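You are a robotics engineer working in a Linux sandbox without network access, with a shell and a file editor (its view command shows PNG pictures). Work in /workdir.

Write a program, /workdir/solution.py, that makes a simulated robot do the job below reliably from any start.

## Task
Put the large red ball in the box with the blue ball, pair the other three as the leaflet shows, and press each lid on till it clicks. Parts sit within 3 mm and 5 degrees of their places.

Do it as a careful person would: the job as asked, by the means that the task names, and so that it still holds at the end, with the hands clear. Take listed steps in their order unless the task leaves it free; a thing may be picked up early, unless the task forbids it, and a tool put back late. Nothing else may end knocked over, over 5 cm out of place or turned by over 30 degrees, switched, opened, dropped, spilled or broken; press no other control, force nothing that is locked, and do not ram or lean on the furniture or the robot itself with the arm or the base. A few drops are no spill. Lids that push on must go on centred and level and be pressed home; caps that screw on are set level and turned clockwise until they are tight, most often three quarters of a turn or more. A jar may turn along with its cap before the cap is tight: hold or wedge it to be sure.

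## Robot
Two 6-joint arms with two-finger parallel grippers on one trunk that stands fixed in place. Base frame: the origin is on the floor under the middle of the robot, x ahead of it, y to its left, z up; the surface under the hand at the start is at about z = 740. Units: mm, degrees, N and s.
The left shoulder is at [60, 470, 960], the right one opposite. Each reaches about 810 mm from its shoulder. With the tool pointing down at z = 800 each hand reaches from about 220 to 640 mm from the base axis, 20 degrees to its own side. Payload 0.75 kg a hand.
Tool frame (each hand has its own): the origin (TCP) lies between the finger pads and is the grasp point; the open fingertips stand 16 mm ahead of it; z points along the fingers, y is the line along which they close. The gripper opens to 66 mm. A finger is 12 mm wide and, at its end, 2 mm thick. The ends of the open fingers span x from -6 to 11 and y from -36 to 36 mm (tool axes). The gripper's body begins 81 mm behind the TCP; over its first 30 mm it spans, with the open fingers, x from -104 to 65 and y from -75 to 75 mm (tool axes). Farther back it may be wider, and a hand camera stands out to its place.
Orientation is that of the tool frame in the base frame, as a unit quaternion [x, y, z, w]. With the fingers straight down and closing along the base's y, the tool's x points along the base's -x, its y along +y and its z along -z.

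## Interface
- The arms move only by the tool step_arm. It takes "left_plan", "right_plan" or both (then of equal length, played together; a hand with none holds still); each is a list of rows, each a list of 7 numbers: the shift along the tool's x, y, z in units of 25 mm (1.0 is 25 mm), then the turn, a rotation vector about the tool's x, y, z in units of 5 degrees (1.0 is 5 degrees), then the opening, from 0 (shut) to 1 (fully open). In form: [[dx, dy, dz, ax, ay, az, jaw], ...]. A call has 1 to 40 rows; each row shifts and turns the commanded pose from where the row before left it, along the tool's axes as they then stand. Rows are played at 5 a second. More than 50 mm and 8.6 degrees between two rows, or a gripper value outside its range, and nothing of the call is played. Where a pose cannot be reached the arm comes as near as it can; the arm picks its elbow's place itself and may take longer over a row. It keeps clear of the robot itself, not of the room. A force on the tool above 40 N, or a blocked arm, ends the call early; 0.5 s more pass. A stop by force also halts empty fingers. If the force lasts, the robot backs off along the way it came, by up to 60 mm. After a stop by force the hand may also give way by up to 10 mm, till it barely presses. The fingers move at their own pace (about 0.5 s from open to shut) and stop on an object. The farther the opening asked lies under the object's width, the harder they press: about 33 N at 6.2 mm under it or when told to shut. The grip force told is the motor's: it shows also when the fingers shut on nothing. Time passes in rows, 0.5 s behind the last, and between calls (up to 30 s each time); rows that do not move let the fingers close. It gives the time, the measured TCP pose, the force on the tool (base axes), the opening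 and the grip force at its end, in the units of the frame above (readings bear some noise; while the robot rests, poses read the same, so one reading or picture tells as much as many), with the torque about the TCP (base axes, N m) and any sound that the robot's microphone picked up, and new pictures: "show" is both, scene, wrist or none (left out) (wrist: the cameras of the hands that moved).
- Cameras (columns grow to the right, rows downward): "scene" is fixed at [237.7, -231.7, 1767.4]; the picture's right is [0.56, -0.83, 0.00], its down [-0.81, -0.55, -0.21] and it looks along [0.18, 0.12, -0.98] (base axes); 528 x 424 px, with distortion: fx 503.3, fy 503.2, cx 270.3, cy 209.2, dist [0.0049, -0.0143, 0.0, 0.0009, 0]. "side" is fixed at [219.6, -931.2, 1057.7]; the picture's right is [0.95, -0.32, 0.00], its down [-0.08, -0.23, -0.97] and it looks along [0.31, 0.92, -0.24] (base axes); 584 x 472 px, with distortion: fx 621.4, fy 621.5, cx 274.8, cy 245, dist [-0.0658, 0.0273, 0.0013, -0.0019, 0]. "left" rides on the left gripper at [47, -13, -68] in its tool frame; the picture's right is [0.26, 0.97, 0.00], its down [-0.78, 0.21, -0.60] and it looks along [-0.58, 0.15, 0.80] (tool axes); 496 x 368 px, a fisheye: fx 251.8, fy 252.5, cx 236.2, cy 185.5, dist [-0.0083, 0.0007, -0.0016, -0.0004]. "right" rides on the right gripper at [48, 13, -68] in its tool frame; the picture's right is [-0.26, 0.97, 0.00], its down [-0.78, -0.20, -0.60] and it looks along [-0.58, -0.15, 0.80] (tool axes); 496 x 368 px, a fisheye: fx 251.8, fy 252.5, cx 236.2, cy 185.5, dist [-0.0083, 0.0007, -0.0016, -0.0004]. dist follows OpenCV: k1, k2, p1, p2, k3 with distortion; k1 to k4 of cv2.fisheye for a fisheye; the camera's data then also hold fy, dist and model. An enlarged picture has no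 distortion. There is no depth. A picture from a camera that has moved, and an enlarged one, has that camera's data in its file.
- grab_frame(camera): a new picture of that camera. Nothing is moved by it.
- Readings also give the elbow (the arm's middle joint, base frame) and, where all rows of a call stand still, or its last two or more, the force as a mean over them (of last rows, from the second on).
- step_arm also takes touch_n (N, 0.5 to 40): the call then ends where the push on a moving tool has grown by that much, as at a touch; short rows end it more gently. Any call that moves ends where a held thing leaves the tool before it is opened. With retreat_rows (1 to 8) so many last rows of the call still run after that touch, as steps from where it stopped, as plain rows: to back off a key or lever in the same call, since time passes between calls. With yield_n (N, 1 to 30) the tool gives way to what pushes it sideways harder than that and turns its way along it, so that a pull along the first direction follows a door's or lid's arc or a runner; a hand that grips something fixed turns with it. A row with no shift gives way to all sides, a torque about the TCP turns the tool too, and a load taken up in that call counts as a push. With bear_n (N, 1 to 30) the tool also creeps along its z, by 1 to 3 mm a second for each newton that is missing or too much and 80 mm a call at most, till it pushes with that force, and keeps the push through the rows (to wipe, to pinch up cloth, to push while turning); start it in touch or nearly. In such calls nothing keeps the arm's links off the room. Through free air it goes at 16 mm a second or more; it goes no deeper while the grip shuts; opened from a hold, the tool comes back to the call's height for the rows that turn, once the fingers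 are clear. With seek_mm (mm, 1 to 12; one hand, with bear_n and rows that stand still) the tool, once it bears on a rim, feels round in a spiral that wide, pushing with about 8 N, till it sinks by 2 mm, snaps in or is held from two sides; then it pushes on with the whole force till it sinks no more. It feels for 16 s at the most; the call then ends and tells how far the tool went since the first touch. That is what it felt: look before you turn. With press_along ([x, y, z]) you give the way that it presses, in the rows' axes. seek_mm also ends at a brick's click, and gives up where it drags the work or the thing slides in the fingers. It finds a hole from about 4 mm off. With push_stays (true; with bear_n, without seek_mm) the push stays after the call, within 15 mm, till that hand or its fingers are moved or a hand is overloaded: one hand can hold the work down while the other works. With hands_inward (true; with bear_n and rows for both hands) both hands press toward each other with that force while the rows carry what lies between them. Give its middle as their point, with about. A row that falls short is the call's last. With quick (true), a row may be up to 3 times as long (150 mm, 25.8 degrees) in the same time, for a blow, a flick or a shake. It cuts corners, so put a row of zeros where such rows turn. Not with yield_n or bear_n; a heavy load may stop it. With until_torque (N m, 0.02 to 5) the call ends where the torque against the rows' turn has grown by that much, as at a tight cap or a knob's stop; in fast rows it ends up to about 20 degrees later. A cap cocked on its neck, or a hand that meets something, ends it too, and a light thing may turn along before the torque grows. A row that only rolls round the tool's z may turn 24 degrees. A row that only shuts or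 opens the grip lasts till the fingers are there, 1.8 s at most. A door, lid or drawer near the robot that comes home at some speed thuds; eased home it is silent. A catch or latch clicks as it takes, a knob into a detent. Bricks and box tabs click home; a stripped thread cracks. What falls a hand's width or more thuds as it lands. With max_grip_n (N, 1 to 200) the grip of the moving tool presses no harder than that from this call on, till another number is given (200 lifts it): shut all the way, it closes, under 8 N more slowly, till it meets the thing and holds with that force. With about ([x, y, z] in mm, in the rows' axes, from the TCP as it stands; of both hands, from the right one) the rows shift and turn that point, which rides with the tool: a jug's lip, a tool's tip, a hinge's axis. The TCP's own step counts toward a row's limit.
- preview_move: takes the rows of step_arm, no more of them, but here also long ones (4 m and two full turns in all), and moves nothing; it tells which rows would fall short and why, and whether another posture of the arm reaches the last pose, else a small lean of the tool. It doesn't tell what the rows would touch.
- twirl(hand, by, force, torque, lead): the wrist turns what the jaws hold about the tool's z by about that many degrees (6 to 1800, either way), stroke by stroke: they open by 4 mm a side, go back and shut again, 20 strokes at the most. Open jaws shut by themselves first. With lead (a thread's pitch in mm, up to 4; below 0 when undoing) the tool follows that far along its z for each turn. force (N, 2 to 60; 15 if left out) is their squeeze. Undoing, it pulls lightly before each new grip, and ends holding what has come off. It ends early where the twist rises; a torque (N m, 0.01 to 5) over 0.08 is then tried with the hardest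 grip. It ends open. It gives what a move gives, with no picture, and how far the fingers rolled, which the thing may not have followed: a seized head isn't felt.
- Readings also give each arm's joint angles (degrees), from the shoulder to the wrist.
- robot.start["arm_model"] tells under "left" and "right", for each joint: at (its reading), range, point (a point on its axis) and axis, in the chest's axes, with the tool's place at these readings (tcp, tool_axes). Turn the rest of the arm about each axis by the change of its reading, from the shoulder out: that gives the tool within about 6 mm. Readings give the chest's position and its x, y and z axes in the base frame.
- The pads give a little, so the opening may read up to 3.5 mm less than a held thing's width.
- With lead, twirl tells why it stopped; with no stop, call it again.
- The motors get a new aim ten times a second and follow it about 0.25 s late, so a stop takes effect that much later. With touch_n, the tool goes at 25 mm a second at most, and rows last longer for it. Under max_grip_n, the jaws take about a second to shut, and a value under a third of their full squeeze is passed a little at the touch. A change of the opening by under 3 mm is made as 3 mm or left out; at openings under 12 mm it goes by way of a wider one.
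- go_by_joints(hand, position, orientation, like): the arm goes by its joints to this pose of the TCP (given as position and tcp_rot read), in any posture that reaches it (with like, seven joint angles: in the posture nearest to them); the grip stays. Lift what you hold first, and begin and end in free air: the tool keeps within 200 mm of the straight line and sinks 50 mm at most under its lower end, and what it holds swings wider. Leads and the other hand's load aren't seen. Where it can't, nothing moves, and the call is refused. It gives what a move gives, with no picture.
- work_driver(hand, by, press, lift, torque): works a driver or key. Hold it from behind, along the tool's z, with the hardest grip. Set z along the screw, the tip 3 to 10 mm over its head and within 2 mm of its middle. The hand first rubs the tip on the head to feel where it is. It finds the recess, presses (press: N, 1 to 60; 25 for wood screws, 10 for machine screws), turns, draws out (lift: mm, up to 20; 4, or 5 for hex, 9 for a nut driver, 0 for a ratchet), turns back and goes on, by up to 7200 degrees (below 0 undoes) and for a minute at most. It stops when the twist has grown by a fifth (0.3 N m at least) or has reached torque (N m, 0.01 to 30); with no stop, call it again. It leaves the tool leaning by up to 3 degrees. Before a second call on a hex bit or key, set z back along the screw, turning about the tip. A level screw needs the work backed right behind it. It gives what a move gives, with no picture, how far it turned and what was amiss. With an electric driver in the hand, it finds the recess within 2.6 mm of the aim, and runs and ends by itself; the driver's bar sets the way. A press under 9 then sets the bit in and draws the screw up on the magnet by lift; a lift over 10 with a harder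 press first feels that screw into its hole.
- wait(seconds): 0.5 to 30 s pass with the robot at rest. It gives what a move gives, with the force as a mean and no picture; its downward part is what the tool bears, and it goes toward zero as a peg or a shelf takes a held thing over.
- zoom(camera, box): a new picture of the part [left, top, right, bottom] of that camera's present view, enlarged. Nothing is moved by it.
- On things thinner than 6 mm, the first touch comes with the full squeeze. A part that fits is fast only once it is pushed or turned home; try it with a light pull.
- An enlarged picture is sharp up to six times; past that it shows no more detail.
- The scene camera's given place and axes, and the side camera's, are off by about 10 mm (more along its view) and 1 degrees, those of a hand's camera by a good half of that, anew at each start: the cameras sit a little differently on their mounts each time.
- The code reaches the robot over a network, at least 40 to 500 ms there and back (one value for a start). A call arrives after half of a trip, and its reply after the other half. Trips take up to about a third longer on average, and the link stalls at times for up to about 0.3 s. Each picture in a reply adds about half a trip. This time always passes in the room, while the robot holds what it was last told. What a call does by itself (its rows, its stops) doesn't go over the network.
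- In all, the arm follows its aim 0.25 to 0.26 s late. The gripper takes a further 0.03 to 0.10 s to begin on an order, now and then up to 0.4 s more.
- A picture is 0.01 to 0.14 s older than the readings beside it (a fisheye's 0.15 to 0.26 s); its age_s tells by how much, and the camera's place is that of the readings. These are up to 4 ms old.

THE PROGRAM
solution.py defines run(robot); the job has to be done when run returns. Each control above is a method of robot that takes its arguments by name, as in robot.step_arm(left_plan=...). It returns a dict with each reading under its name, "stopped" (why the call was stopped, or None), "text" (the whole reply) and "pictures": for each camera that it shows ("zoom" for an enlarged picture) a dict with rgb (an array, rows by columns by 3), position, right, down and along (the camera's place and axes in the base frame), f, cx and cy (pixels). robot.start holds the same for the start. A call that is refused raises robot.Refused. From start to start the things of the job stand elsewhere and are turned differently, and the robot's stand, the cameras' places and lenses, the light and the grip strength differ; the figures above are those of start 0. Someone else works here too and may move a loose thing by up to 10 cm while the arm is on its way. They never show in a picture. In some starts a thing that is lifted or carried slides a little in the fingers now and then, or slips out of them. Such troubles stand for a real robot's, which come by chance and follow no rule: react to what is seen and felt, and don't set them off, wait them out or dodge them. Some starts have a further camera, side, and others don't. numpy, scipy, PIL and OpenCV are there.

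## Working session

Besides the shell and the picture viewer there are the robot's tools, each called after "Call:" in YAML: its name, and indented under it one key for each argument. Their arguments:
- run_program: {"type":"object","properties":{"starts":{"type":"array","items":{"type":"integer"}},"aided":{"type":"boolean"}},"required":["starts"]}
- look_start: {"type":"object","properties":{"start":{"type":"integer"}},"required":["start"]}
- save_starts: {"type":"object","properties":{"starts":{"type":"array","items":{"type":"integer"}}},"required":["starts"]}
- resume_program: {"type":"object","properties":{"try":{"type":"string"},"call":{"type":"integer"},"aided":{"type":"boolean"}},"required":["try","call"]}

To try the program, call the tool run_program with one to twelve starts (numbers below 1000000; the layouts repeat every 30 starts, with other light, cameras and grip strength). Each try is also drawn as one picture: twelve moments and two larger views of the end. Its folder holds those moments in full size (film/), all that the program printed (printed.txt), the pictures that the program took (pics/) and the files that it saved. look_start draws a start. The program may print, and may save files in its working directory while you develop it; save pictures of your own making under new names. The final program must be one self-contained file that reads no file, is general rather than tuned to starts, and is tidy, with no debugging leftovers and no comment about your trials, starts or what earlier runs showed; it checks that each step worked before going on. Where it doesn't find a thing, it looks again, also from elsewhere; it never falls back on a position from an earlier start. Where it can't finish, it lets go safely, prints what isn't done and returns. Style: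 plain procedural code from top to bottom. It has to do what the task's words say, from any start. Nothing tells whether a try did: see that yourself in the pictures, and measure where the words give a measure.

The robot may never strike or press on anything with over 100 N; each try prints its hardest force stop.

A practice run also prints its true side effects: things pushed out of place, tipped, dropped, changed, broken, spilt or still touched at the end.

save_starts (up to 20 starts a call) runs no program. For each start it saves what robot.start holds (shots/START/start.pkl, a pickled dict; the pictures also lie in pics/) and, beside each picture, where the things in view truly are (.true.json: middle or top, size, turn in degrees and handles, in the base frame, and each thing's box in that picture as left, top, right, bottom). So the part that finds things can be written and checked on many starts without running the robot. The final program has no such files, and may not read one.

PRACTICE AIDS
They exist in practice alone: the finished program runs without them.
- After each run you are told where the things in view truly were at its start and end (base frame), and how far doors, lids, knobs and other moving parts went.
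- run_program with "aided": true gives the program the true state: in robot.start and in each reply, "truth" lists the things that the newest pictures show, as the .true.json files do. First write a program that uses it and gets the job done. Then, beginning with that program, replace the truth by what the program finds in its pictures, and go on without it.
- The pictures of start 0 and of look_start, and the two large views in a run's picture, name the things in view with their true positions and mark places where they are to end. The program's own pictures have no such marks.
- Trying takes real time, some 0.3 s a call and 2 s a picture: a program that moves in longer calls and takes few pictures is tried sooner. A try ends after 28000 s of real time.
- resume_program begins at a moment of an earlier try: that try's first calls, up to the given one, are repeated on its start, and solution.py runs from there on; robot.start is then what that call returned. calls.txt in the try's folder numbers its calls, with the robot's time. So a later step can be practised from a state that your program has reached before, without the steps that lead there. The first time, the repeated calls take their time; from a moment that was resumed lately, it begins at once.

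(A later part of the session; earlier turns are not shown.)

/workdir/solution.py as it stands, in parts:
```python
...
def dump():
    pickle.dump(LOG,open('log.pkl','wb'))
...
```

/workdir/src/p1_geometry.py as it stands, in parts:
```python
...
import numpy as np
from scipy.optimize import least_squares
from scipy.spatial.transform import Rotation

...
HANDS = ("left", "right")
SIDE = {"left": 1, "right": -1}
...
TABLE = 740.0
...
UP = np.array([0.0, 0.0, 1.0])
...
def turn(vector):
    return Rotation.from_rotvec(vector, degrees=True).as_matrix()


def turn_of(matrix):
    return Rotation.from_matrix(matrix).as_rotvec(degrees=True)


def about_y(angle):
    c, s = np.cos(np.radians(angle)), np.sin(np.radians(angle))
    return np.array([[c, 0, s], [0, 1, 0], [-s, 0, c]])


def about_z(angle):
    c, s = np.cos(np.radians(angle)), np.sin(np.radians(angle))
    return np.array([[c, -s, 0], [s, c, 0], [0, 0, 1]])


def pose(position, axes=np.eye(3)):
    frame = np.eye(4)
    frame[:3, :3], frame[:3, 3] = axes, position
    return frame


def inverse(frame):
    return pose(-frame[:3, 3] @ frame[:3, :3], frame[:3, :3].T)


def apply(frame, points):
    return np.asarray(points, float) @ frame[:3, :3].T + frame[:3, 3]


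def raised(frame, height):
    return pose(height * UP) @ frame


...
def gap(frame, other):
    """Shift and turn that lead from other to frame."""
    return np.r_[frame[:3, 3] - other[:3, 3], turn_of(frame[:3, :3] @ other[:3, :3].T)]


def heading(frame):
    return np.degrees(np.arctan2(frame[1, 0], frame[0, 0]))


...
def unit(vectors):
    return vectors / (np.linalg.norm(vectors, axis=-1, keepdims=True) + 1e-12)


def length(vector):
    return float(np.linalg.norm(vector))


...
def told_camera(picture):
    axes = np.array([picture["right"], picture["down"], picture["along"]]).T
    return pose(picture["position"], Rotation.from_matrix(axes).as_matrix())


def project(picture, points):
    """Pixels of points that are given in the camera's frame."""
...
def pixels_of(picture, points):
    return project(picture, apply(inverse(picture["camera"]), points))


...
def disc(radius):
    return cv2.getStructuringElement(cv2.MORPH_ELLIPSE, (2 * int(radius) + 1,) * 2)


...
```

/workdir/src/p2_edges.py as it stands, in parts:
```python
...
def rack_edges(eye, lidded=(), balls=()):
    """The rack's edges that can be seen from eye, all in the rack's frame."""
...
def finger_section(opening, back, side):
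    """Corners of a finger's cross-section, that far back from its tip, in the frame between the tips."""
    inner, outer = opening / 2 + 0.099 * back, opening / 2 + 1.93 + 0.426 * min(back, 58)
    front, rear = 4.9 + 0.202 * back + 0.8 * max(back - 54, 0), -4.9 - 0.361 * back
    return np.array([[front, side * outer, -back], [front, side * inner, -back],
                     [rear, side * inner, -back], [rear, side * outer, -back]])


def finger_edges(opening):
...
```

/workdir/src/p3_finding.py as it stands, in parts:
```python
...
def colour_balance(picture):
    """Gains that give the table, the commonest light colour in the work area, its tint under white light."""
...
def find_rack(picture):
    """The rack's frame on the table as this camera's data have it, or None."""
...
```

View /workdir/tmp/a.png

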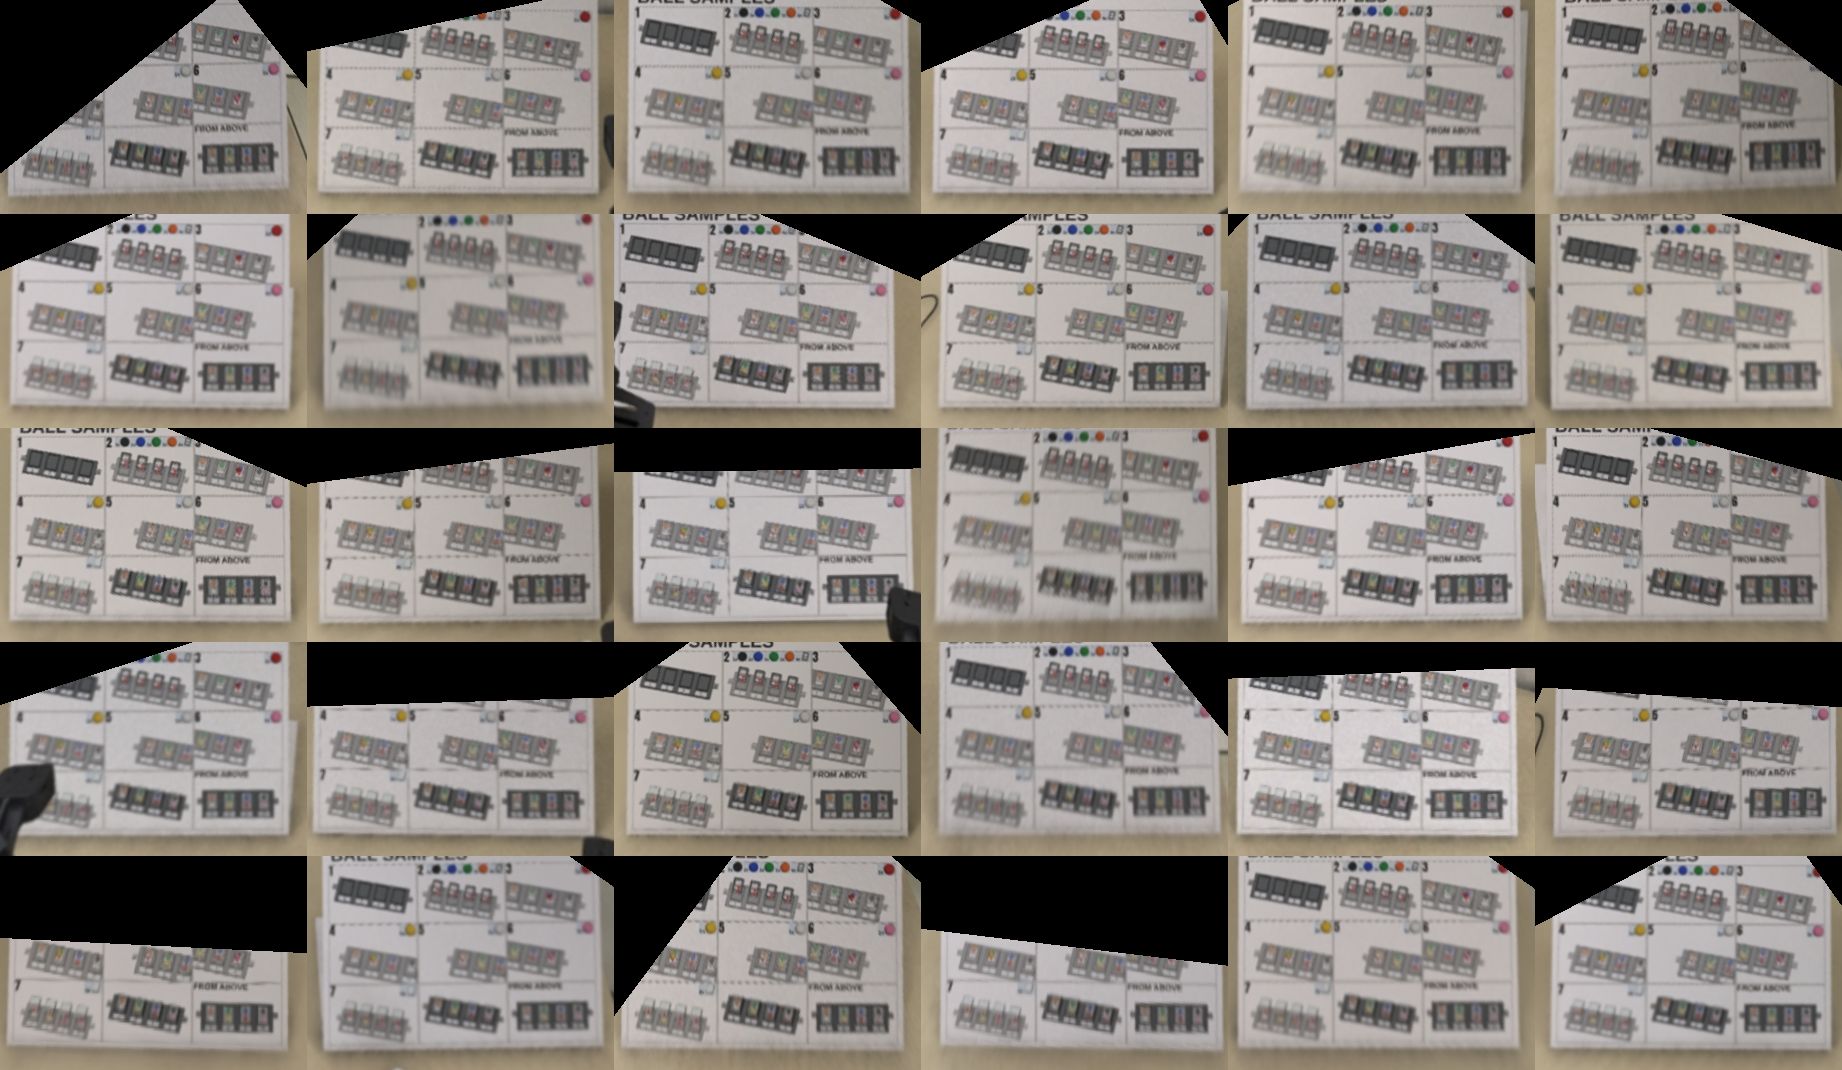

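```bash
cd /workdir; df -h . | tail -1; cat > src/p4_arms.py <<'E'


# ---------------------------------------------------------------- the arms' model

def new_arm(start, hand):
    """What is known of an arm. Its "errors" are: base shift, joint offsets, tool shift and tool lean."""
    model = start["arm_model"][hand]
    shoulder, elbow, wrist = np.array(model["point"])[[1, 3, 5]]
    arm = dict(hand=hand, shoulder=shoulder + start["chest position"], upper=length(elbow - shoulder),
               fore=length(wrist - elbow), palm=length(model["tcp"] - wrist), errors=np.zeros(14), sightings=[],
               lags=[[] for _ in range(6)], opening=OPEN, lost=False)
    take_readings(arm, start)
    arm["aim"] = arm["tcp"]
    arm["mount"] = inverse(arm["tcp"] @ TIPS) @ told_camera(start["pictures"][hand])
    return arm


def forward(arm, joints):
    waist = about_z(joints[0])
    forearm = waist @ about_y(joints[1] + joints[2])
    axes = forearm @ about_z(joints[3]) @ about_y(joints[4]) @ about_z(joints[5])
    elbow = arm["shoulder"] + arm["upper"] * (waist @ about_y(joints[1]))[:, 2]
    return pose(elbow + arm["fore"] * forearm[:, 2] + arm["palm"] * axes[:, 2], axes)


def backward(arm, tcp):
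    """Joint angles for a TCP pose; the elbow comes out straight where the pose is too far."""
    wrist = tcp[:3, 3] - arm["palm"] * tcp[:3, 2] - arm["shoulder"]
    upper, fore = arm["upper"], arm["fore"]
    bend = np.arccos(np.clip((wrist @ wrist - upper ** 2 - fore ** 2) / (2 * upper * fore), -1, 1))
    lift = np.arccos(wrist[2] / length(wrist)) - np.arctan2(fore * np.sin(bend), upper + fore * np.cos(bend))
    joints = np.degrees([np.arctan2(wrist[1], wrist[0]), lift, bend])
    rest = (about_z(joints[0]) @ about_y(joints[1] + joints[2])).T @ tcp[:3, :3]
    return np.r_[joints, np.degrees([np.arctan2(rest[1, 2], rest[0, 2]), np.arccos(np.clip(rest[2, 2], -1, 1)),
                                     np.arctan2(rest[2, 1], -rest[2, 0])])]


def tool_error(errors):
    return pose(errors[9:12], turn([errors[12], errors[13], 0])) @ TIPS


def tips_at(arm, joints):
    """The true frame between the fingertips at these joint readings."""
    errors = arm["errors"]
    return pose(errors[:3]) @ forward(arm, joints + errors[3:9]) @ tool_error(errors)


def joints_for(arm, tips):
    errors = arm["errors"]
    return backward(arm, pose(-errors[:3]) @ tips @ inverse(tool_error(errors))) - errors[3:9]


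def tips_now(arm):
    return tips_at(arm, arm["joints"])


def take_readings(arm, reply):
    hand = arm["hand"]
    angles = np.array(reply[hand + "_joint angles"])
    sign = -SIDE[hand]
    axes = (about_z(sign * angles[0]) @ about_y(angles[1] + angles[3]) @ about_z(sign * angles[4])
            @ about_y(angles[5]) @ about_z(sign * angles[6]))
    arm["tcp"] = pose(reply[hand + "_position"], axes)
    arm["joints"] = backward(arm, arm["tcp"])
    arm["width"] = reply[hand + "_gripper_width"]
    arm["force"] = np.array(reply.get(hand + "_mean force", reply[hand + "_ft_force"]))


def learn_errors(arm):
    """Fits the arm's errors to all the true poses that its camera has taken from the rack."""
    sightings = arm["sightings"][:6] + arm["sightings"][6:][-24:]
    doubt = np.array([15, 15, 4, 1.5, 1.2, 1.5, 2.5, 2.5, 2.5, 2, 2, 2, 0.4, 0.4])

    def misses(errors):
        base, tool = pose(errors[:3]), tool_error(errors)
        return np.concatenate([errors / doubt] + [
            weight @ gap(base @ forward(arm, joints + errors[3:9]) @ tool, tips) for joints, tips, weight in sightings])

    for _ in range(3):
        miss = misses(arm["errors"])
        jacobian = np.array([misses(arm["errors"] + 0.01 * step) - miss for step in np.eye(14)]).T / 0.01
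        trust = np.ones(len(miss))
        for _ in range(4):
            step = np.linalg.lstsq(jacobian * trust[:, None], -miss * trust, rcond=None)[0]
            trust[14:] = (1 + ((miss + jacobian @ step)[14:] / 3) ** 2) ** -0.5
        arm["errors"] = arm["errors"] + step
        if np.abs(step).max() < 0.5:
            break


def loads(arm, joints):
    """Roughly what each joint bears of the arm's weight, in N m."""
    waist, tcp = about_z(joints[0]), forward(arm, joints)
    forearm = waist @ about_y(joints[1] + joints[2]) @ about_z(joints[3])
    wrist = np.cross(UP, 0.7 * tcp[:3, 2])
    elbow = wrist + np.cross(UP, 3.45 * forearm[:, 2])
    return np.array([0, elbow @ waist[:, 1] + 6.3 * np.sin(np.radians(joints[1])), elbow @ waist[:, 1],
                     wrist @ forearm[:, 2], wrist @ forearm[:, 1], 0])


def lag_limits(arm, joints):
    """By how much each joint's aim must lead for the joint to slide down (row 0) or up (row 1).

    The joints sag and stick. The estimate is a regression on the lags that this arm has shown so far.
    """
    load = loads(arm, joints)
    limits = np.zeros((2, 6))
    for j in range(6):
        rows = np.array([[*joints, load[j], way, 0] for way in (-1, 1)] + arm["lags"][j][-50:])
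        where, borne, way, lag = rows[:, :6], rows[:, 6], rows[:, 7], rows[:, 8]
        usual = SAG[j] * borne + way * (DRAG[j] + DRAG_PER_LOAD[j] * np.abs(borne))
        terms = np.c_[0.15 + 0 * way, 0.4 * SAG[j] * borne, 0.4 * (usual - SAG[j] * borne)]
        apart = ((where[:, None, :5] - where[None, :, :5]) ** 2).sum(2)
        kin = terms @ terms.T + 0.015 * np.exp(-apart / 200) * (1 + (way[:, None] == way))
        limits[:, j] = usual[:2] + kin[:2, 2:] @ np.linalg.solve(kin[2:, 2:] + 0.012 * np.eye(len(rows) - 2),
                                                                 (lag - usual)[2:])
    return limits


# ---------------------------------------------------------------- moving

def play(job, arm, aims, **options):
    """Sends the arm through commanded TCP poses, and keeps its readings and the sounds that were heard."""
    for first in range(0, len(aims), 40):
        rows, last = [], arm["aim"]
        for aim in aims[first:first + 40]:
            step = inverse(last) @ aim
            rows.append([*(step[:3, 3] / 25).tolist(), *(turn_of(step[:3, :3]) / 5).tolist(),
                         float(np.clip(arm["opening"] / OPEN, 0, 1))])
            last = aim
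        reply = job["robot"].step_arm(**{arm["hand"] + "_plan": rows}, **options)
        arm["aim"] = last
        take_readings(arm, reply)
        job["clicks"] += "click" in reply["text"]
        if reply["stopped"]:
            arm["aim"], arm["lost"] = arm["tcp"], True
            raise RuntimeError(f"the {arm['hand']} arm was stopped: {reply['stopped']}")


def follow(job, arm, path):
    """Takes the joints along a path, with the aim leading each one by its friction, and ends without strain."""
    start, path = arm["joints"], np.array(path)
    first, last = lag_limits(arm, start), lag_limits(arm, path[-1])
    way, aims = np.zeros(6), []
    moving = np.abs(path - start).max(0) > LEAST_STEP
    for i, change in enumerate(np.diff(path, axis=0, prepend=[start])):
        way = np.where(moving & (np.abs(change) > 1e-4), np.sign(change), way)
        limits = first + (last - first) * (i + 1) / len(path)
        aims.append(path[i] + limits.mean(0) + way * (limits[1] - limits[0]) / 2)
    aims += [aims[-1]] * 3 + [path[-1] + last.mean(0)]
    aims = np.clip(aims, AIM_LIMITS[0], AIM_LIMITS[1])
    play(job, arm, [forward(arm, aim) for aim in aims])
    load, lag = loads(arm, arm["joints"]), aims[-2] - arm["joints"]
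    slid = (way * (arm["joints"] - np.vstack([start, path[:-1]]))).max(0)
    for j in np.flatnonzero((slid > 3 * LEAST_STEP) | (way * (path[-1] - arm["joints"]) > 2 * LEAST_STEP)):
        arm["lags"][j].append([*arm["joints"], load[j], way[j], lag[j]])


def hand_axes(lean, spin):
    """Tool axes whose z has the level part lean, turned by spin from the usual way round."""
    sine = min(length(lean), 0.999)
    axis = unit(np.array([lean[1], -lean[0], 0.0]))
    return turn(axis * np.degrees(np.arcsin(sine))) @ about_z(spin) @ about_y(180)


def spin_of(tips):
    return heading(hand_axes(tips[:2, 2], 0).T @ tips[:3, :3]) * -1


def straight_path(arm, start, goal, step):
    """Frames on the straight way of the fingertips; the wrist rolls the way that its joint allows."""
    a, b = joints_for(arm, start), joints_for(arm, goal)
    spin, roughly = spin_of(start), (b[0] - a[0]) - (b[5] - a[5])
    roll = (spin_of(goal) - spin - roughly + 180) % 360 - 180 + roughly
    shift, lean = goal[:3, 3] - start[:3, 3], goal[:2, 2] - start[:2, 2]
    count = int(1.3 * max(length(shift) / step, (abs(roll) + 80 * length(lean)) / 6.5)) + 2
    parts = np.arange(1, count + 1) / count
    parts = parts - 0.3 * np.sin(2 * np.pi * parts) / (2 * np.pi)
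    return [pose(start[:3, 3] + s * shift, hand_axes(start[:2, 2] + s * lean, spin + s * roll)) for s in parts]


def move(job, arm, goals, step):
    """Moves the fingertips straight from one goal to the next, by about step mm a row."""
    frames = [tips_now(arm)]
    for goal in goals:
        frames += straight_path(arm, frames[-1], goal, step)
    follow(job, arm, [joints_for(arm, frame) for frame in frames[1:]])


def settle(job, arm, goal, tolerance, step=2.0):
    """Moves to a goal nearby, and goes on correcting till the readings show it within the tolerance."""
    for _ in range(7):
        miss = gap(goal, tips_now(arm))
        if length(miss[:3] * [1, 1, 0.6]) < tolerance and length(miss[3:]) < 0.5 + tolerance:
            return
        move(job, arm, [goal], step)


def set_fingers(job, arm, opening, **options):
    arm["opening"] = opening
    play(job, arm, [arm["aim"]] * 6, **options)


def take_up_aim(job, arm):
    """Makes the commanded pose known, at the start and after a stop. The hand has to be in free air."""
    aim = forward(arm, arm["joints"] + lag_limits(arm, arm["joints"]).mean(0))
    reply = job["robot"].go_by_joints(hand=arm["hand"], position=aim[:3, 3].tolist(),
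                                      orientation=Rotation.from_matrix(aim[:3, :3]).as_quat().tolist())
    arm["aim"], arm["lost"] = aim, False
    take_readings(arm, reply)


def park(job, arm):
    """Takes a hand out to its side, clear of the other arm and of the scene camera's view."""
    now = tips_now(arm)
    place = np.array([380, 540 * SIDE[arm["hand"]], TABLE + 170])
    if length(now[:3, 3] - place) > 60:
        spin = np.clip(arm["joints"][0] - arm["joints"][5], -90, 90)
        move(job, arm, [raised(now, max(TABLE + 80 - now[2, 3], 0)), pose(place, hand_axes([0, 0], spin))], 35)


# ---------------------------------------------------------------- looking

def scene_picture(job):
    picture = prepared(job["robot"].grab_frame(camera="scene")["pictures"]["scene"], job["balance"])
    picture["camera"] = job["scene"]
    return picture


def scene_zoom(job, points):
    """An enlarged scene picture that holds these points."""
    whole = dict(job["robot"].start["pictures"]["scene"], camera=job["scene"])
    size = np.array(whole["rgb"].shape[1::-1])
    pixels = pixels_of(whole, points)
    span = size * np.clip((np.ptp(pixels, axis=0) / size).max(), 1 / 6, 1)
    corner = np.clip((pixels.min(0) + pixels.max(0) - span) / 2, 0, size - span)
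    reply = job["robot"].zoom(camera="scene", box=[int(value) for value in (*corner, *(corner + span))])
    picture = prepared(reply["pictures"]["zoom"], job["balance"])
    picture["camera"] = job["scene"]
    return picture


def corners(frame, half_x, half_y):
    return apply(frame, [[x, y, 0] for x in (-half_x, half_x) for y in (-half_y, half_y)])


def raw_hand_picture(job, arm):
    return job["robot"].grab_frame(camera=arm["hand"])["pictures"][arm["hand"]]


def hand_picture(job, arm):
    """A picture of the hand's camera, with the fingers masked and the camera's true pose as the model has it."""
    picture = prepared(raw_hand_picture(job, arm), arm["balance"])
    picture["camera"] = tips_now(arm) @ arm["mount"]
    fingers = np.zeros(picture["free"].shape, np.uint8)
    for side in (-1, 1):
        for back in range(0, 80, 4):
            points = np.vstack([finger_section(arm["width"], back + more, side) for more in (0, 4)])
            pixels = project(picture, apply(inverse(arm["mount"]), points))
            cv2.fillConvexPoly(fingers, cv2.convexHull(np.rint(pixels).astype(np.int32)), 1)
    picture["free"] &= cv2.dilate(fingers, disc(4)) == 0
    return picture


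def find_mount(job, arm):
    """Finds where the camera sits on the hand, from the outline of the fingers."""
    picture = prepared(raw_hand_picture(job, arm))
    edges = finger_edges(arm["width"])
    fit = fit_model(picture, inverse(picture["camera"]) @ arm["tcp"] @ TIPS, lambda eye: edges, (0, 0, 0),
                    (5, 5, 6, 0.3, 0.3, 0.3), 0.97)
    arm["mount"], arm["balance"] = inverse(fit["seen"]), colour_balance(picture)
    return fit["share"] > 0.8


def sight_rack(job, arm, picture):
    """Takes the camera's true pose from the rack in the picture, and learns the arm's errors from it."""
    rack, tips = job["rack"], tips_now(arm)
    spread = np.array([3, 3, 3, 1, 1, 1]) * (3.5 if len(arm["sightings"]) < 5 else 0.7)
    fit = fit_model(picture, inverse(picture["camera"]) @ rack, lambda eye: rack_edges(eye, job["covered"]),
                    apply(inverse(rack), tips[:3, 3]), spread, 0.9 if len(arm["sightings"]) < 5 else 0.55)
    if fit["share"] < 0.45 or fit["count"] < 120:
        return False
    picture["camera"] = rack @ inverse(fit["seen"])
    axes = np.kron(np.eye(2), rack[:3, :3])
    doubt = 4 * axes @ fit["doubt"] @ axes.T + np.diag([0.25, 0.25, 0.25, 0.08, 0.08, 0.08]) ** 2
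    arm["sightings"].append((arm["joints"], picture["camera"] @ inverse(arm["mount"]),
                             np.linalg.inv(np.linalg.cholesky(doubt))))
    learn_errors(arm)
    return True


def calibrate(job, arm):
    """Looks at the rack from several poses, to learn how the true hand differs from its readings."""
    side, rack = SIDE[arm["hand"]], job["rack"][:3, 3]
    middle = np.array([min(rack[0] - 50, 460), side * max(side * rack[1] + 60, 30), TABLE])
    outward = unit(middle[:2] - arm["shoulder"][:2])
    views = ((190, 0.3 * outward, 0), (130, (0.45, 0), 20 * side), (100, (0.1, -0.45 * side), -50 * side),
             (130, 0.25 * outward, -100 * side), (110, (0.5, 0), -170 * side), (90, 0.3 * outward, -170 * side))
    mounted = False
    for _ in range(2):
        for height, lean, spin in views:
            move(job, arm, [pose(middle + height * UP, hand_axes(lean, spin))], 30)
            mounted = mounted or find_mount(job, arm)
            if mounted:
                sight_rack(job, arm, hand_picture(job, arm))
        if len(arm["sightings"]) >= 5:
            return
    raise RuntimeError(f"the {arm['hand']} hand's camera does not find the rack")
E
python3 - <<'E'
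s=open('src/p1_geometry.py').read()
s=s.replace('from scipy.optimize import least_squares\n','').replace('''
# Tints''','''
# The arms: widest opening, the frame between the fingertips, and figures for the six joints in degrees.
OPEN = 66.0
TIPS = np.array([[1, 0, 0, 3.3], [0, 1, 0, 0], [0, 0, 1, 16], [0, 0, 0, 1]])
SAG = np.array([0, -0.14, -0.2, -0.7, -0.7, 0])
DRAG = np.array([0.22, 0.15, 0.15, 0.15, 0.15, 0.4])
DRAG_PER_LOAD = np.array([0, 0.08, 0.09, 0.1, 0.1, 0])
LEAST_STEP = np.array([0.025, 0.03, 0.06, 0.1, 0.1, 0.2])
AIM_LIMITS = np.array([[-170, -80, 8, -173, 1, -174], [170, 80.8, 160, 173, 125, 174]])

# Tints''')
open('src/p1_geometry.py','w').write(s)
E
cat > dev/hook.py <<'E'


# ---- development logging
import pickle as _pk, time as _tm, traceback as _tb
np.set_printoptions(suppress=True, linewidth=200, precision=2)
_LOG=[]; _NOTES=[]; _EV=[]
def note(*a): _NOTES.append('[%d] '%len(_LOG)+' '.join(('%.2f'%x if isinstance(x,float) else str(x)) for x in a))
class _Proxy:
    def __init__(s,r): s._r=r; s.start=r.start; s.Refused=r.Refused
    def __getattr__(s,n):
        def call(**k):
            r=getattr(s._r,n)(**k)
            for p in (r.get('pictures') or {}).values(): p['call']=len(_LOG)+1
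            _LOG.append((n,k,{a:b for a,b in r.items() if a!='pictures'}))
            extra=[l for l in r['text'].split('\n') if not l.startswith(('left_','right_','chest','time','truth')) and 'joints allow' not in l and 'times; it' not in l and l]
            if extra: note('TEXT',extra)
            return r
        return call
def _keep(kind,picture,**k):
    _EV.append(dict(kind=kind,n=len(_LOG),pic={a:b for a,b in picture.items() if a not in('rgb','colour','layers','free')},free=np.packbits(picture['free']),**k))
_prepared=prepared
def prepared(picture,balance=1.0):
    p=_prepared(picture,balance); p['balance']=balance; return p
_fit_model=fit_model
def fit_model(picture,guess,model,centre,spread,enough):
    f=_fit_model(picture,guess,model,centre,spread,enough)
    _keep('fit',picture,guess=guess,edges=model(inverse(f['seen'])[:3,3]).astype(np.float32),centre=centre,spread=spread,fit=f,by=_tb.extract_stack()[-2].name)
    return f
_fit_ball=fit_ball
def fit_ball(picture,colour,near,reach,depth):
    b=_fit_ball(picture,colour,near,reach,depth); _keep('ball',picture,colour=colour,near=near,reach=reach,depth=depth,ball=b); return b
_sight_rack=sight_rack
def sight_rack(job,arm,picture):
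    t=tips_now(arm); ok=_sight_rack(job,arm,picture); f=_EV[-1]['fit']
    note('sight',arm['hand'],ok,f['share'],f['count'],gap(picture['camera']@inverse(arm['mount']),t)); return ok
_settle=settle
def settle(job,arm,goal,*a,**k):
    n=len(_LOG); r=_settle(job,arm,goal,*a,**k); note('settle',len(_LOG)-n,goal[:3,3].round(),gap(tips_now(arm),goal),'F',arm['force']); return r
_run=run
def run(robot):
    t=_tm.process_time()
    try: _run(_Proxy(robot))
    finally:
        note('cpu',_tm.process_time()-t)
        _pk.dump((_LOG,_EV),open('log.pkl','wb')); open('notes.txt','w').write('\n'.join(_NOTES)+'\n')
E
cat > dev/e1.py <<'E'


def run(robot):
    job=dict(robot=robot,clicks=0,covered=set(),arms={h:new_arm(robot.start,h) for h in HANDS})
    for arm in job['arms'].values(): take_up_aim(job,arm); park(job,arm)
    raw=robot.grab_frame(camera='scene')['pictures']['scene']
    job['balance']=colour_balance(raw);p=prepared(raw,job['balance'])
    r=find_rack(p); job['rack']=pose([*r[:2,3],TABLE],about_z(heading(r))); job['scene']=job['rack']@inverse(r)@p['camera']
    z=scene_zoom(job,corners(job['rack'],75,170))
    f=fit_model(z,inverse(job['scene'])@job['rack'],rack_edges,(0,0,20),(2,2,12,.7,.7,.5),.5)
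    job['scene']=job['rack']@inverse(f['seen']); note('scene',f['share'],gap(job['scene'],p['camera']),job['rack'][:3,3],heading(job['rack']))
    W,H=raw['rgb'].shape[1::-1]
    for x in (0,.45):
        for y in (0,.45): robot.zoom(camera='scene',box=[int(x*W),int(y*H),int((x+.55)*W),int((y+.55)*H)])
    rng=np.random.default_rng(0)
    for arm in job['arms'].values():
        calibrate(job,arm); note(arm['errors'])
        t=tips_now(arm)
        for i in range(4): settle(job,arm,pose(rng.uniform(-8,8,3))@t,.5)
        park(job,arm)
E
cat src/p[1-4]*.py dev/e1.py dev/hook.py > solution.py
```

```text
/dev/vda        252G  2.0G   80G   3% /
```

Call:
run_program:
  starts: [2,17,22,24]
  aided: true

```text
start 2: the program ran to its end; ended at 201 s after 81 calls; force stops 0; side effects: none; picture: runs/013_start2/film.png
truly, at the start (base frame, mm): sample box middle [485.0, 230.0, 759.0], turned -90.0 degrees; large ball middle [502.0, 230.0, 763.0], turned -90.0 degrees; sample box middle [485.0, 150.0, 759.0], turned -90.0 degrees; large ball middle [502.0, 150.0, 763.0], turned -90.0 degrees; sample box middle [485.0, 70.0, 759.0], turned -90.0 degrees; large ball middle [502.0, 70.0, 763.0], turned -90.0 degrees; sample box middle [485.0, -10.0, 759.0], turned -90.0 degrees; large ball middle [502.0, -10.0, 763.0], turned -90.0 degrees; large ball middle [601.0, 136.0, 751.0], turned 173.0 degrees; large ball middle [456.0, 318.0, 751.0], turned 45.0 degrees; large ball middle [310.0, 66.0, 751.0], turned -170.0 degrees; large ball middle [297.0, -34.0, 751.0], turned -11.0 degrees; box lid middle [508.0, -143.0, 749.0], turned -99.0 degrees; box lid middle [371.0, 15.0, 749.0], turned -9.0 degrees; box lid middle [322.0, -145.0, 749.0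], turned -24.0 degrees; box lid middle [421.0, -109.0, 749.0], turned 176.0 degrees
truly, at the end (base frame, mm): sample box middle [485.0, 230.0, 759.0], turned -90.0 degrees; large ball middle [502.0, 230.0, 763.0], turned -90.0 degrees; sample box middle [485.0, 150.0, 759.0], turned -90.0 degrees; large ball middle [502.0, 150.0, 763.0], turned -90.0 degrees; sample box middle [485.0, 70.0, 759.0], turned -90.0 degrees; large ball middle [502.0, 70.0, 763.0], turned -90.0 degrees; sample box middle [485.0, -10.0, 759.0], turned -90.0 degrees; large ball middle [502.0, -10.0, 763.0], turned -90.0 degrees; large ball middle [601.0, 136.0, 751.0], turned 173.0 degrees; large ball middle [456.0, 318.0, 751.0], turned 45.0 degrees; large ball middle [310.0, 66.0, 751.0], turned -170.0 degrees; large ball middle [297.0, -34.0, 751.0], turned -11.0 degrees; box lid middle [508.0, -143.0, 749.0], turned -99.0 degrees; box lid middle [371.0, 15.0, 749.0], turned -9.0 degrees; box lid middle [322.0, -145.0, 749.0], turned -24.0 degrees; box lid middle [421.0, -109.0, 749.0], turned 176.0 degrees

start 17: the program ran to its end; ended at 184 s after 71 calls; force stops 0; side effects: none; picture: runs/013_start17/film.png
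truly, at the start (base frame, mm): sample box middle [485.0, 80.0, 759.0], turned -90.0 degrees; large ball middle [502.0, 80.0, 763.0], turned -90.0 degrees; sample box middle [485.0, 0.0, 759.0], turned -90.0 degrees; large ball middle [502.0, 0.0, 763.0], turned -90.0 degrees; sample box middle [485.0, -80.0, 759.0], turned -90.0 degrees; large ball middle [502.0, -80.0, 763.0], turned -90.0 degrees; sample box middle [485.0, -160.0, 759.0], turned -90.0 degrees; large ball middle [502.0, -160.0, 763.0], turned -90.0 degrees; large ball middle [591.0, -185.0, 751.0], turned -156.0 degrees; large ball middle [373.0, 221.0, 751.0], turned 133.0 degrees; large ball middle [302.0, 260.0, 751.0], turned 177.0 degrees; large ball middle [565.0, 75.0, 751.0], turned -48.0 degrees; box lid middle [578.0, -30.0, 749.0], turned -159.0 degrees; box lid middle [332.0, -74.0, 749.0], turned 12.0 degrees; box lid middle [379.0, -252.0, 749.0], turned 3.0 degrees; box lid middle [610.0, -321.0, 749.0], turned -110.0 degrees
truly, at the end (base frame, mm): sample box middle [485.0, 80.0, 759.0], turned -90.0 degrees; large ball middle [502.0, 80.0, 763.0], turned -90.0 degrees; sample box middle [485.0, 0.0, 759.0], turned -90.0 degrees; large ball middle [502.0, 0.0, 763.0], turned -90.0 degrees; sample box middle [485.0, -80.0, 759.0], turned -90.0 degrees; large ball middle [502.0, -80.0, 763.0], turned -90.0 degrees; sample box middle [485.0, -160.0, 759.0], turned -90.0 degrees; large ball middle [502.0, -160.0, 763.0], turned -90.0 degrees; large ball middle [591.0, -185.0, 751.0], turned -156.0 degrees; large ball middle [373.0, 221.0, 751.0], turned 133.0 degrees; large ball middle [302.0, 260.0, 751.0], turned 177.0 degrees; large ball middle [565.0, 75.0, 751.0], turned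 -48.0 degrees; box lid middle [578.0, -30.0, 749.0], turned -159.0 degrees; box lid middle [332.0, -74.0, 749.0], turned 12.0 degrees; box lid middle [379.0, -252.0, 749.0], turned 3.0 degrees; box lid middle [610.0, -321.0, 749.0], turned -110.0 degrees

start 22: the program ran to its end; ended at 194 s after 85 calls; force stops 0; side effects: none; picture: runs/013_start22/film.png
truly, at the start (base frame, mm): sample box middle [485.0, 30.0, 759.0], turned -90.0 degrees; large ball middle [502.0, 30.0, 763.0], turned -90.0 degrees; sample box middle [485.0, -50.0, 759.0], turned -90.0 degrees; large ball middle [502.0, -50.0, 763.0], turned -90.0 degrees; sample box middle [485.0, -130.0, 759.0], turned -90.0 degrees; large ball middle [502.0, -130.0, 763.0], turned -90.0 degrees; sample box middle [485.0, -210.0, 759.0], turned -90.0 degrees; large ball middle [502.0, -210.0, 763.0], turned -90.0 degrees; large ball middle [326.0, 45.0, 757.0], turned 115.0 degrees; large ball middle [341.0, 211.0, 751.0], turned 19.0 degrees; large ball middle [273.0, -146.0, 751.0], turned 104.0 degrees; large ball middle [414.0, 222.0, 751.0], turned 58.0 degrees; box lid middle [351.0, -139.0, 749.0], turned 108.0 degrees; box lid middle [506.0, -331.0, 749.0], turned 129.0 degrees; box lid middle [321.0, -317.0, 749.0], turned 77.0 degrees; box lid middle [320.0, -238.0, 749.0], turned 103.0 degrees
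truly, at the end (base frame, mm): sample box middle [485.0, 30.0, 759.0], turned -90.0 degrees; large ball middle [502.0, 30.0, 763.0], turned -90.0 degrees; sample box middle [485.0, -50.0, 759.0], turned -90.0 degrees; large ball middle [502.0, -50.0, 763.0], turned -90.0 degrees; sample box middle [485.0, -130.0, 759.0], turned -90.0 degrees; large ball middle [502.0, -130.0, 763.0], turned -90.0 degrees; sample box middle [485.0, -210.0, 759.0], turned -90.0 degrees; large ball middle [502.0, -210.0, 763.0], turned -90.0 degrees; large ball middle [326.0, 45.0, 757.0], turned 115.0 degrees; large ball middle [341.0, 211.0, 751.0], turned 19.0 degrees; large ball middle [273.0, -146.0, 751.0], turned 104.0 degrees; large ball middle [414.0, 222.0, 751.0], turned 58.0 degrees; box lid middle [351.0, -139.0, 749.0], turned 108.0 degrees; box lid middle [506.0, -331.0, 749.0], turned 129.0 degrees; box lid middle [321.0, -317.0, 749.0], turned 77.0 degrees; box lid middle [320.0, -238.0, 749.0], turned 103.0 degrees

start 24: the program ran to its end; ended at 175 s after 69 calls; force stops 0; side effects: none; picture: runs/013_start24/film.png
truly, at the start (base frame, mm): sample box middle [535.0, 180.0, 759.0], turned -90.0 degrees; large ball middle [552.0, 180.0, 763.0], turned -90.0 degrees; sample box middle [535.0, 100.0, 759.0], turned -90.0 degrees; large ball middle [552.0, 100.0, 763.0], turned -90.0 degrees; sample box middle [535.0, 20.0, 759.0], turned -90.0 degrees; large ball middle [552.0, 20.0, 763.0], turned -90.0 degrees; sample box middle [535.0, -60.0, 759.0], turned -90.0 degrees; large ball middle [552.0, -60.0, 763.0], turned -90.0 degrees; large ball middle [439.0, 170.0, 751.0], turned 7.0 degrees; large ball middle [411.0,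 330.0, 751.0], turned -80.0 degrees; large ball middle [490.0, 265.0, 751.0], turned 56.0 degrees; large ball middle [481.0, 381.0, 751.0], turned -79.0 degrees; box lid middle [403.0, 15.0, 749.0], turned -72.0 degrees; box lid middle [421.0, -102.0, 749.0], turned -5.0 degrees; box lid middle [715.0, -180.0, 749.0], turned 77.0 degrees; box lid middle [508.0, -198.0, 749.0], turned -93.0 degrees
truly, at the end (base frame, mm): sample box middle [535.0, 180.0, 759.0], turned -90.0 degrees; large ball middle [552.0, 180.0, 763.0], turned -90.0 degrees; sample box middle [535.0, 100.0, 759.0], turned -90.0 degrees; large ball middle [552.0, 100.0, 763.0], turned -90.0 degrees; sample box middle [535.0, 20.0, 759.0], turned -90.0 degrees; large ball middle [552.0, 20.0, 763.0], turned -90.0 degrees; sample box middle [535.0, -60.0, 759.0], turned -90.0 degrees; large ball middle [552.0, -60.0, 763.0], turned -90.0 degrees; large ball middle [439.0, 170.0, 751.0], turned 7.0 degrees; large ball middle [411.0, 330.0, 751.0], turned -80.0 degrees; large ball middle [490.0, 265.0, 751.0], turned 56.0 degrees; large ball middle [481.0, 381.0, 751.0], turned -79.0 degrees; box lid middle [403.0, 15.0, 749.0], turned -72.0 degrees; box lid middle [421.0, -102.0, 749.0], turned -5.0 degrees; box lid middle [715.0, -180.0, 749.0], turned 77.0 degrees; box lid middle [508.0, -198.0, 749.0], turned -93.0 degrees
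```

```bash
cd /workdir; cat runs/010_start24/notes.txt; grep -h -E "settle|scene|cpu" runs/010_start{2,17}/notes.txt | cut -c1-90; ls runs/010_start24/pics | grep png | tr '\n' ' '; head -12 runs/010_start24/calls.txt
```

```text
cat: runs/010_start24/notes.txt: No such file or directory
grep: runs/010_start2/notes.txt: No such file or directory
grep: runs/010_start17/notes.txt: No such file or directory
ls: cannot access 'runs/010_start24/pics': No such file or directory
head: cannot open 'runs/010_start24/calls.txt' for reading: No such file or directory
```

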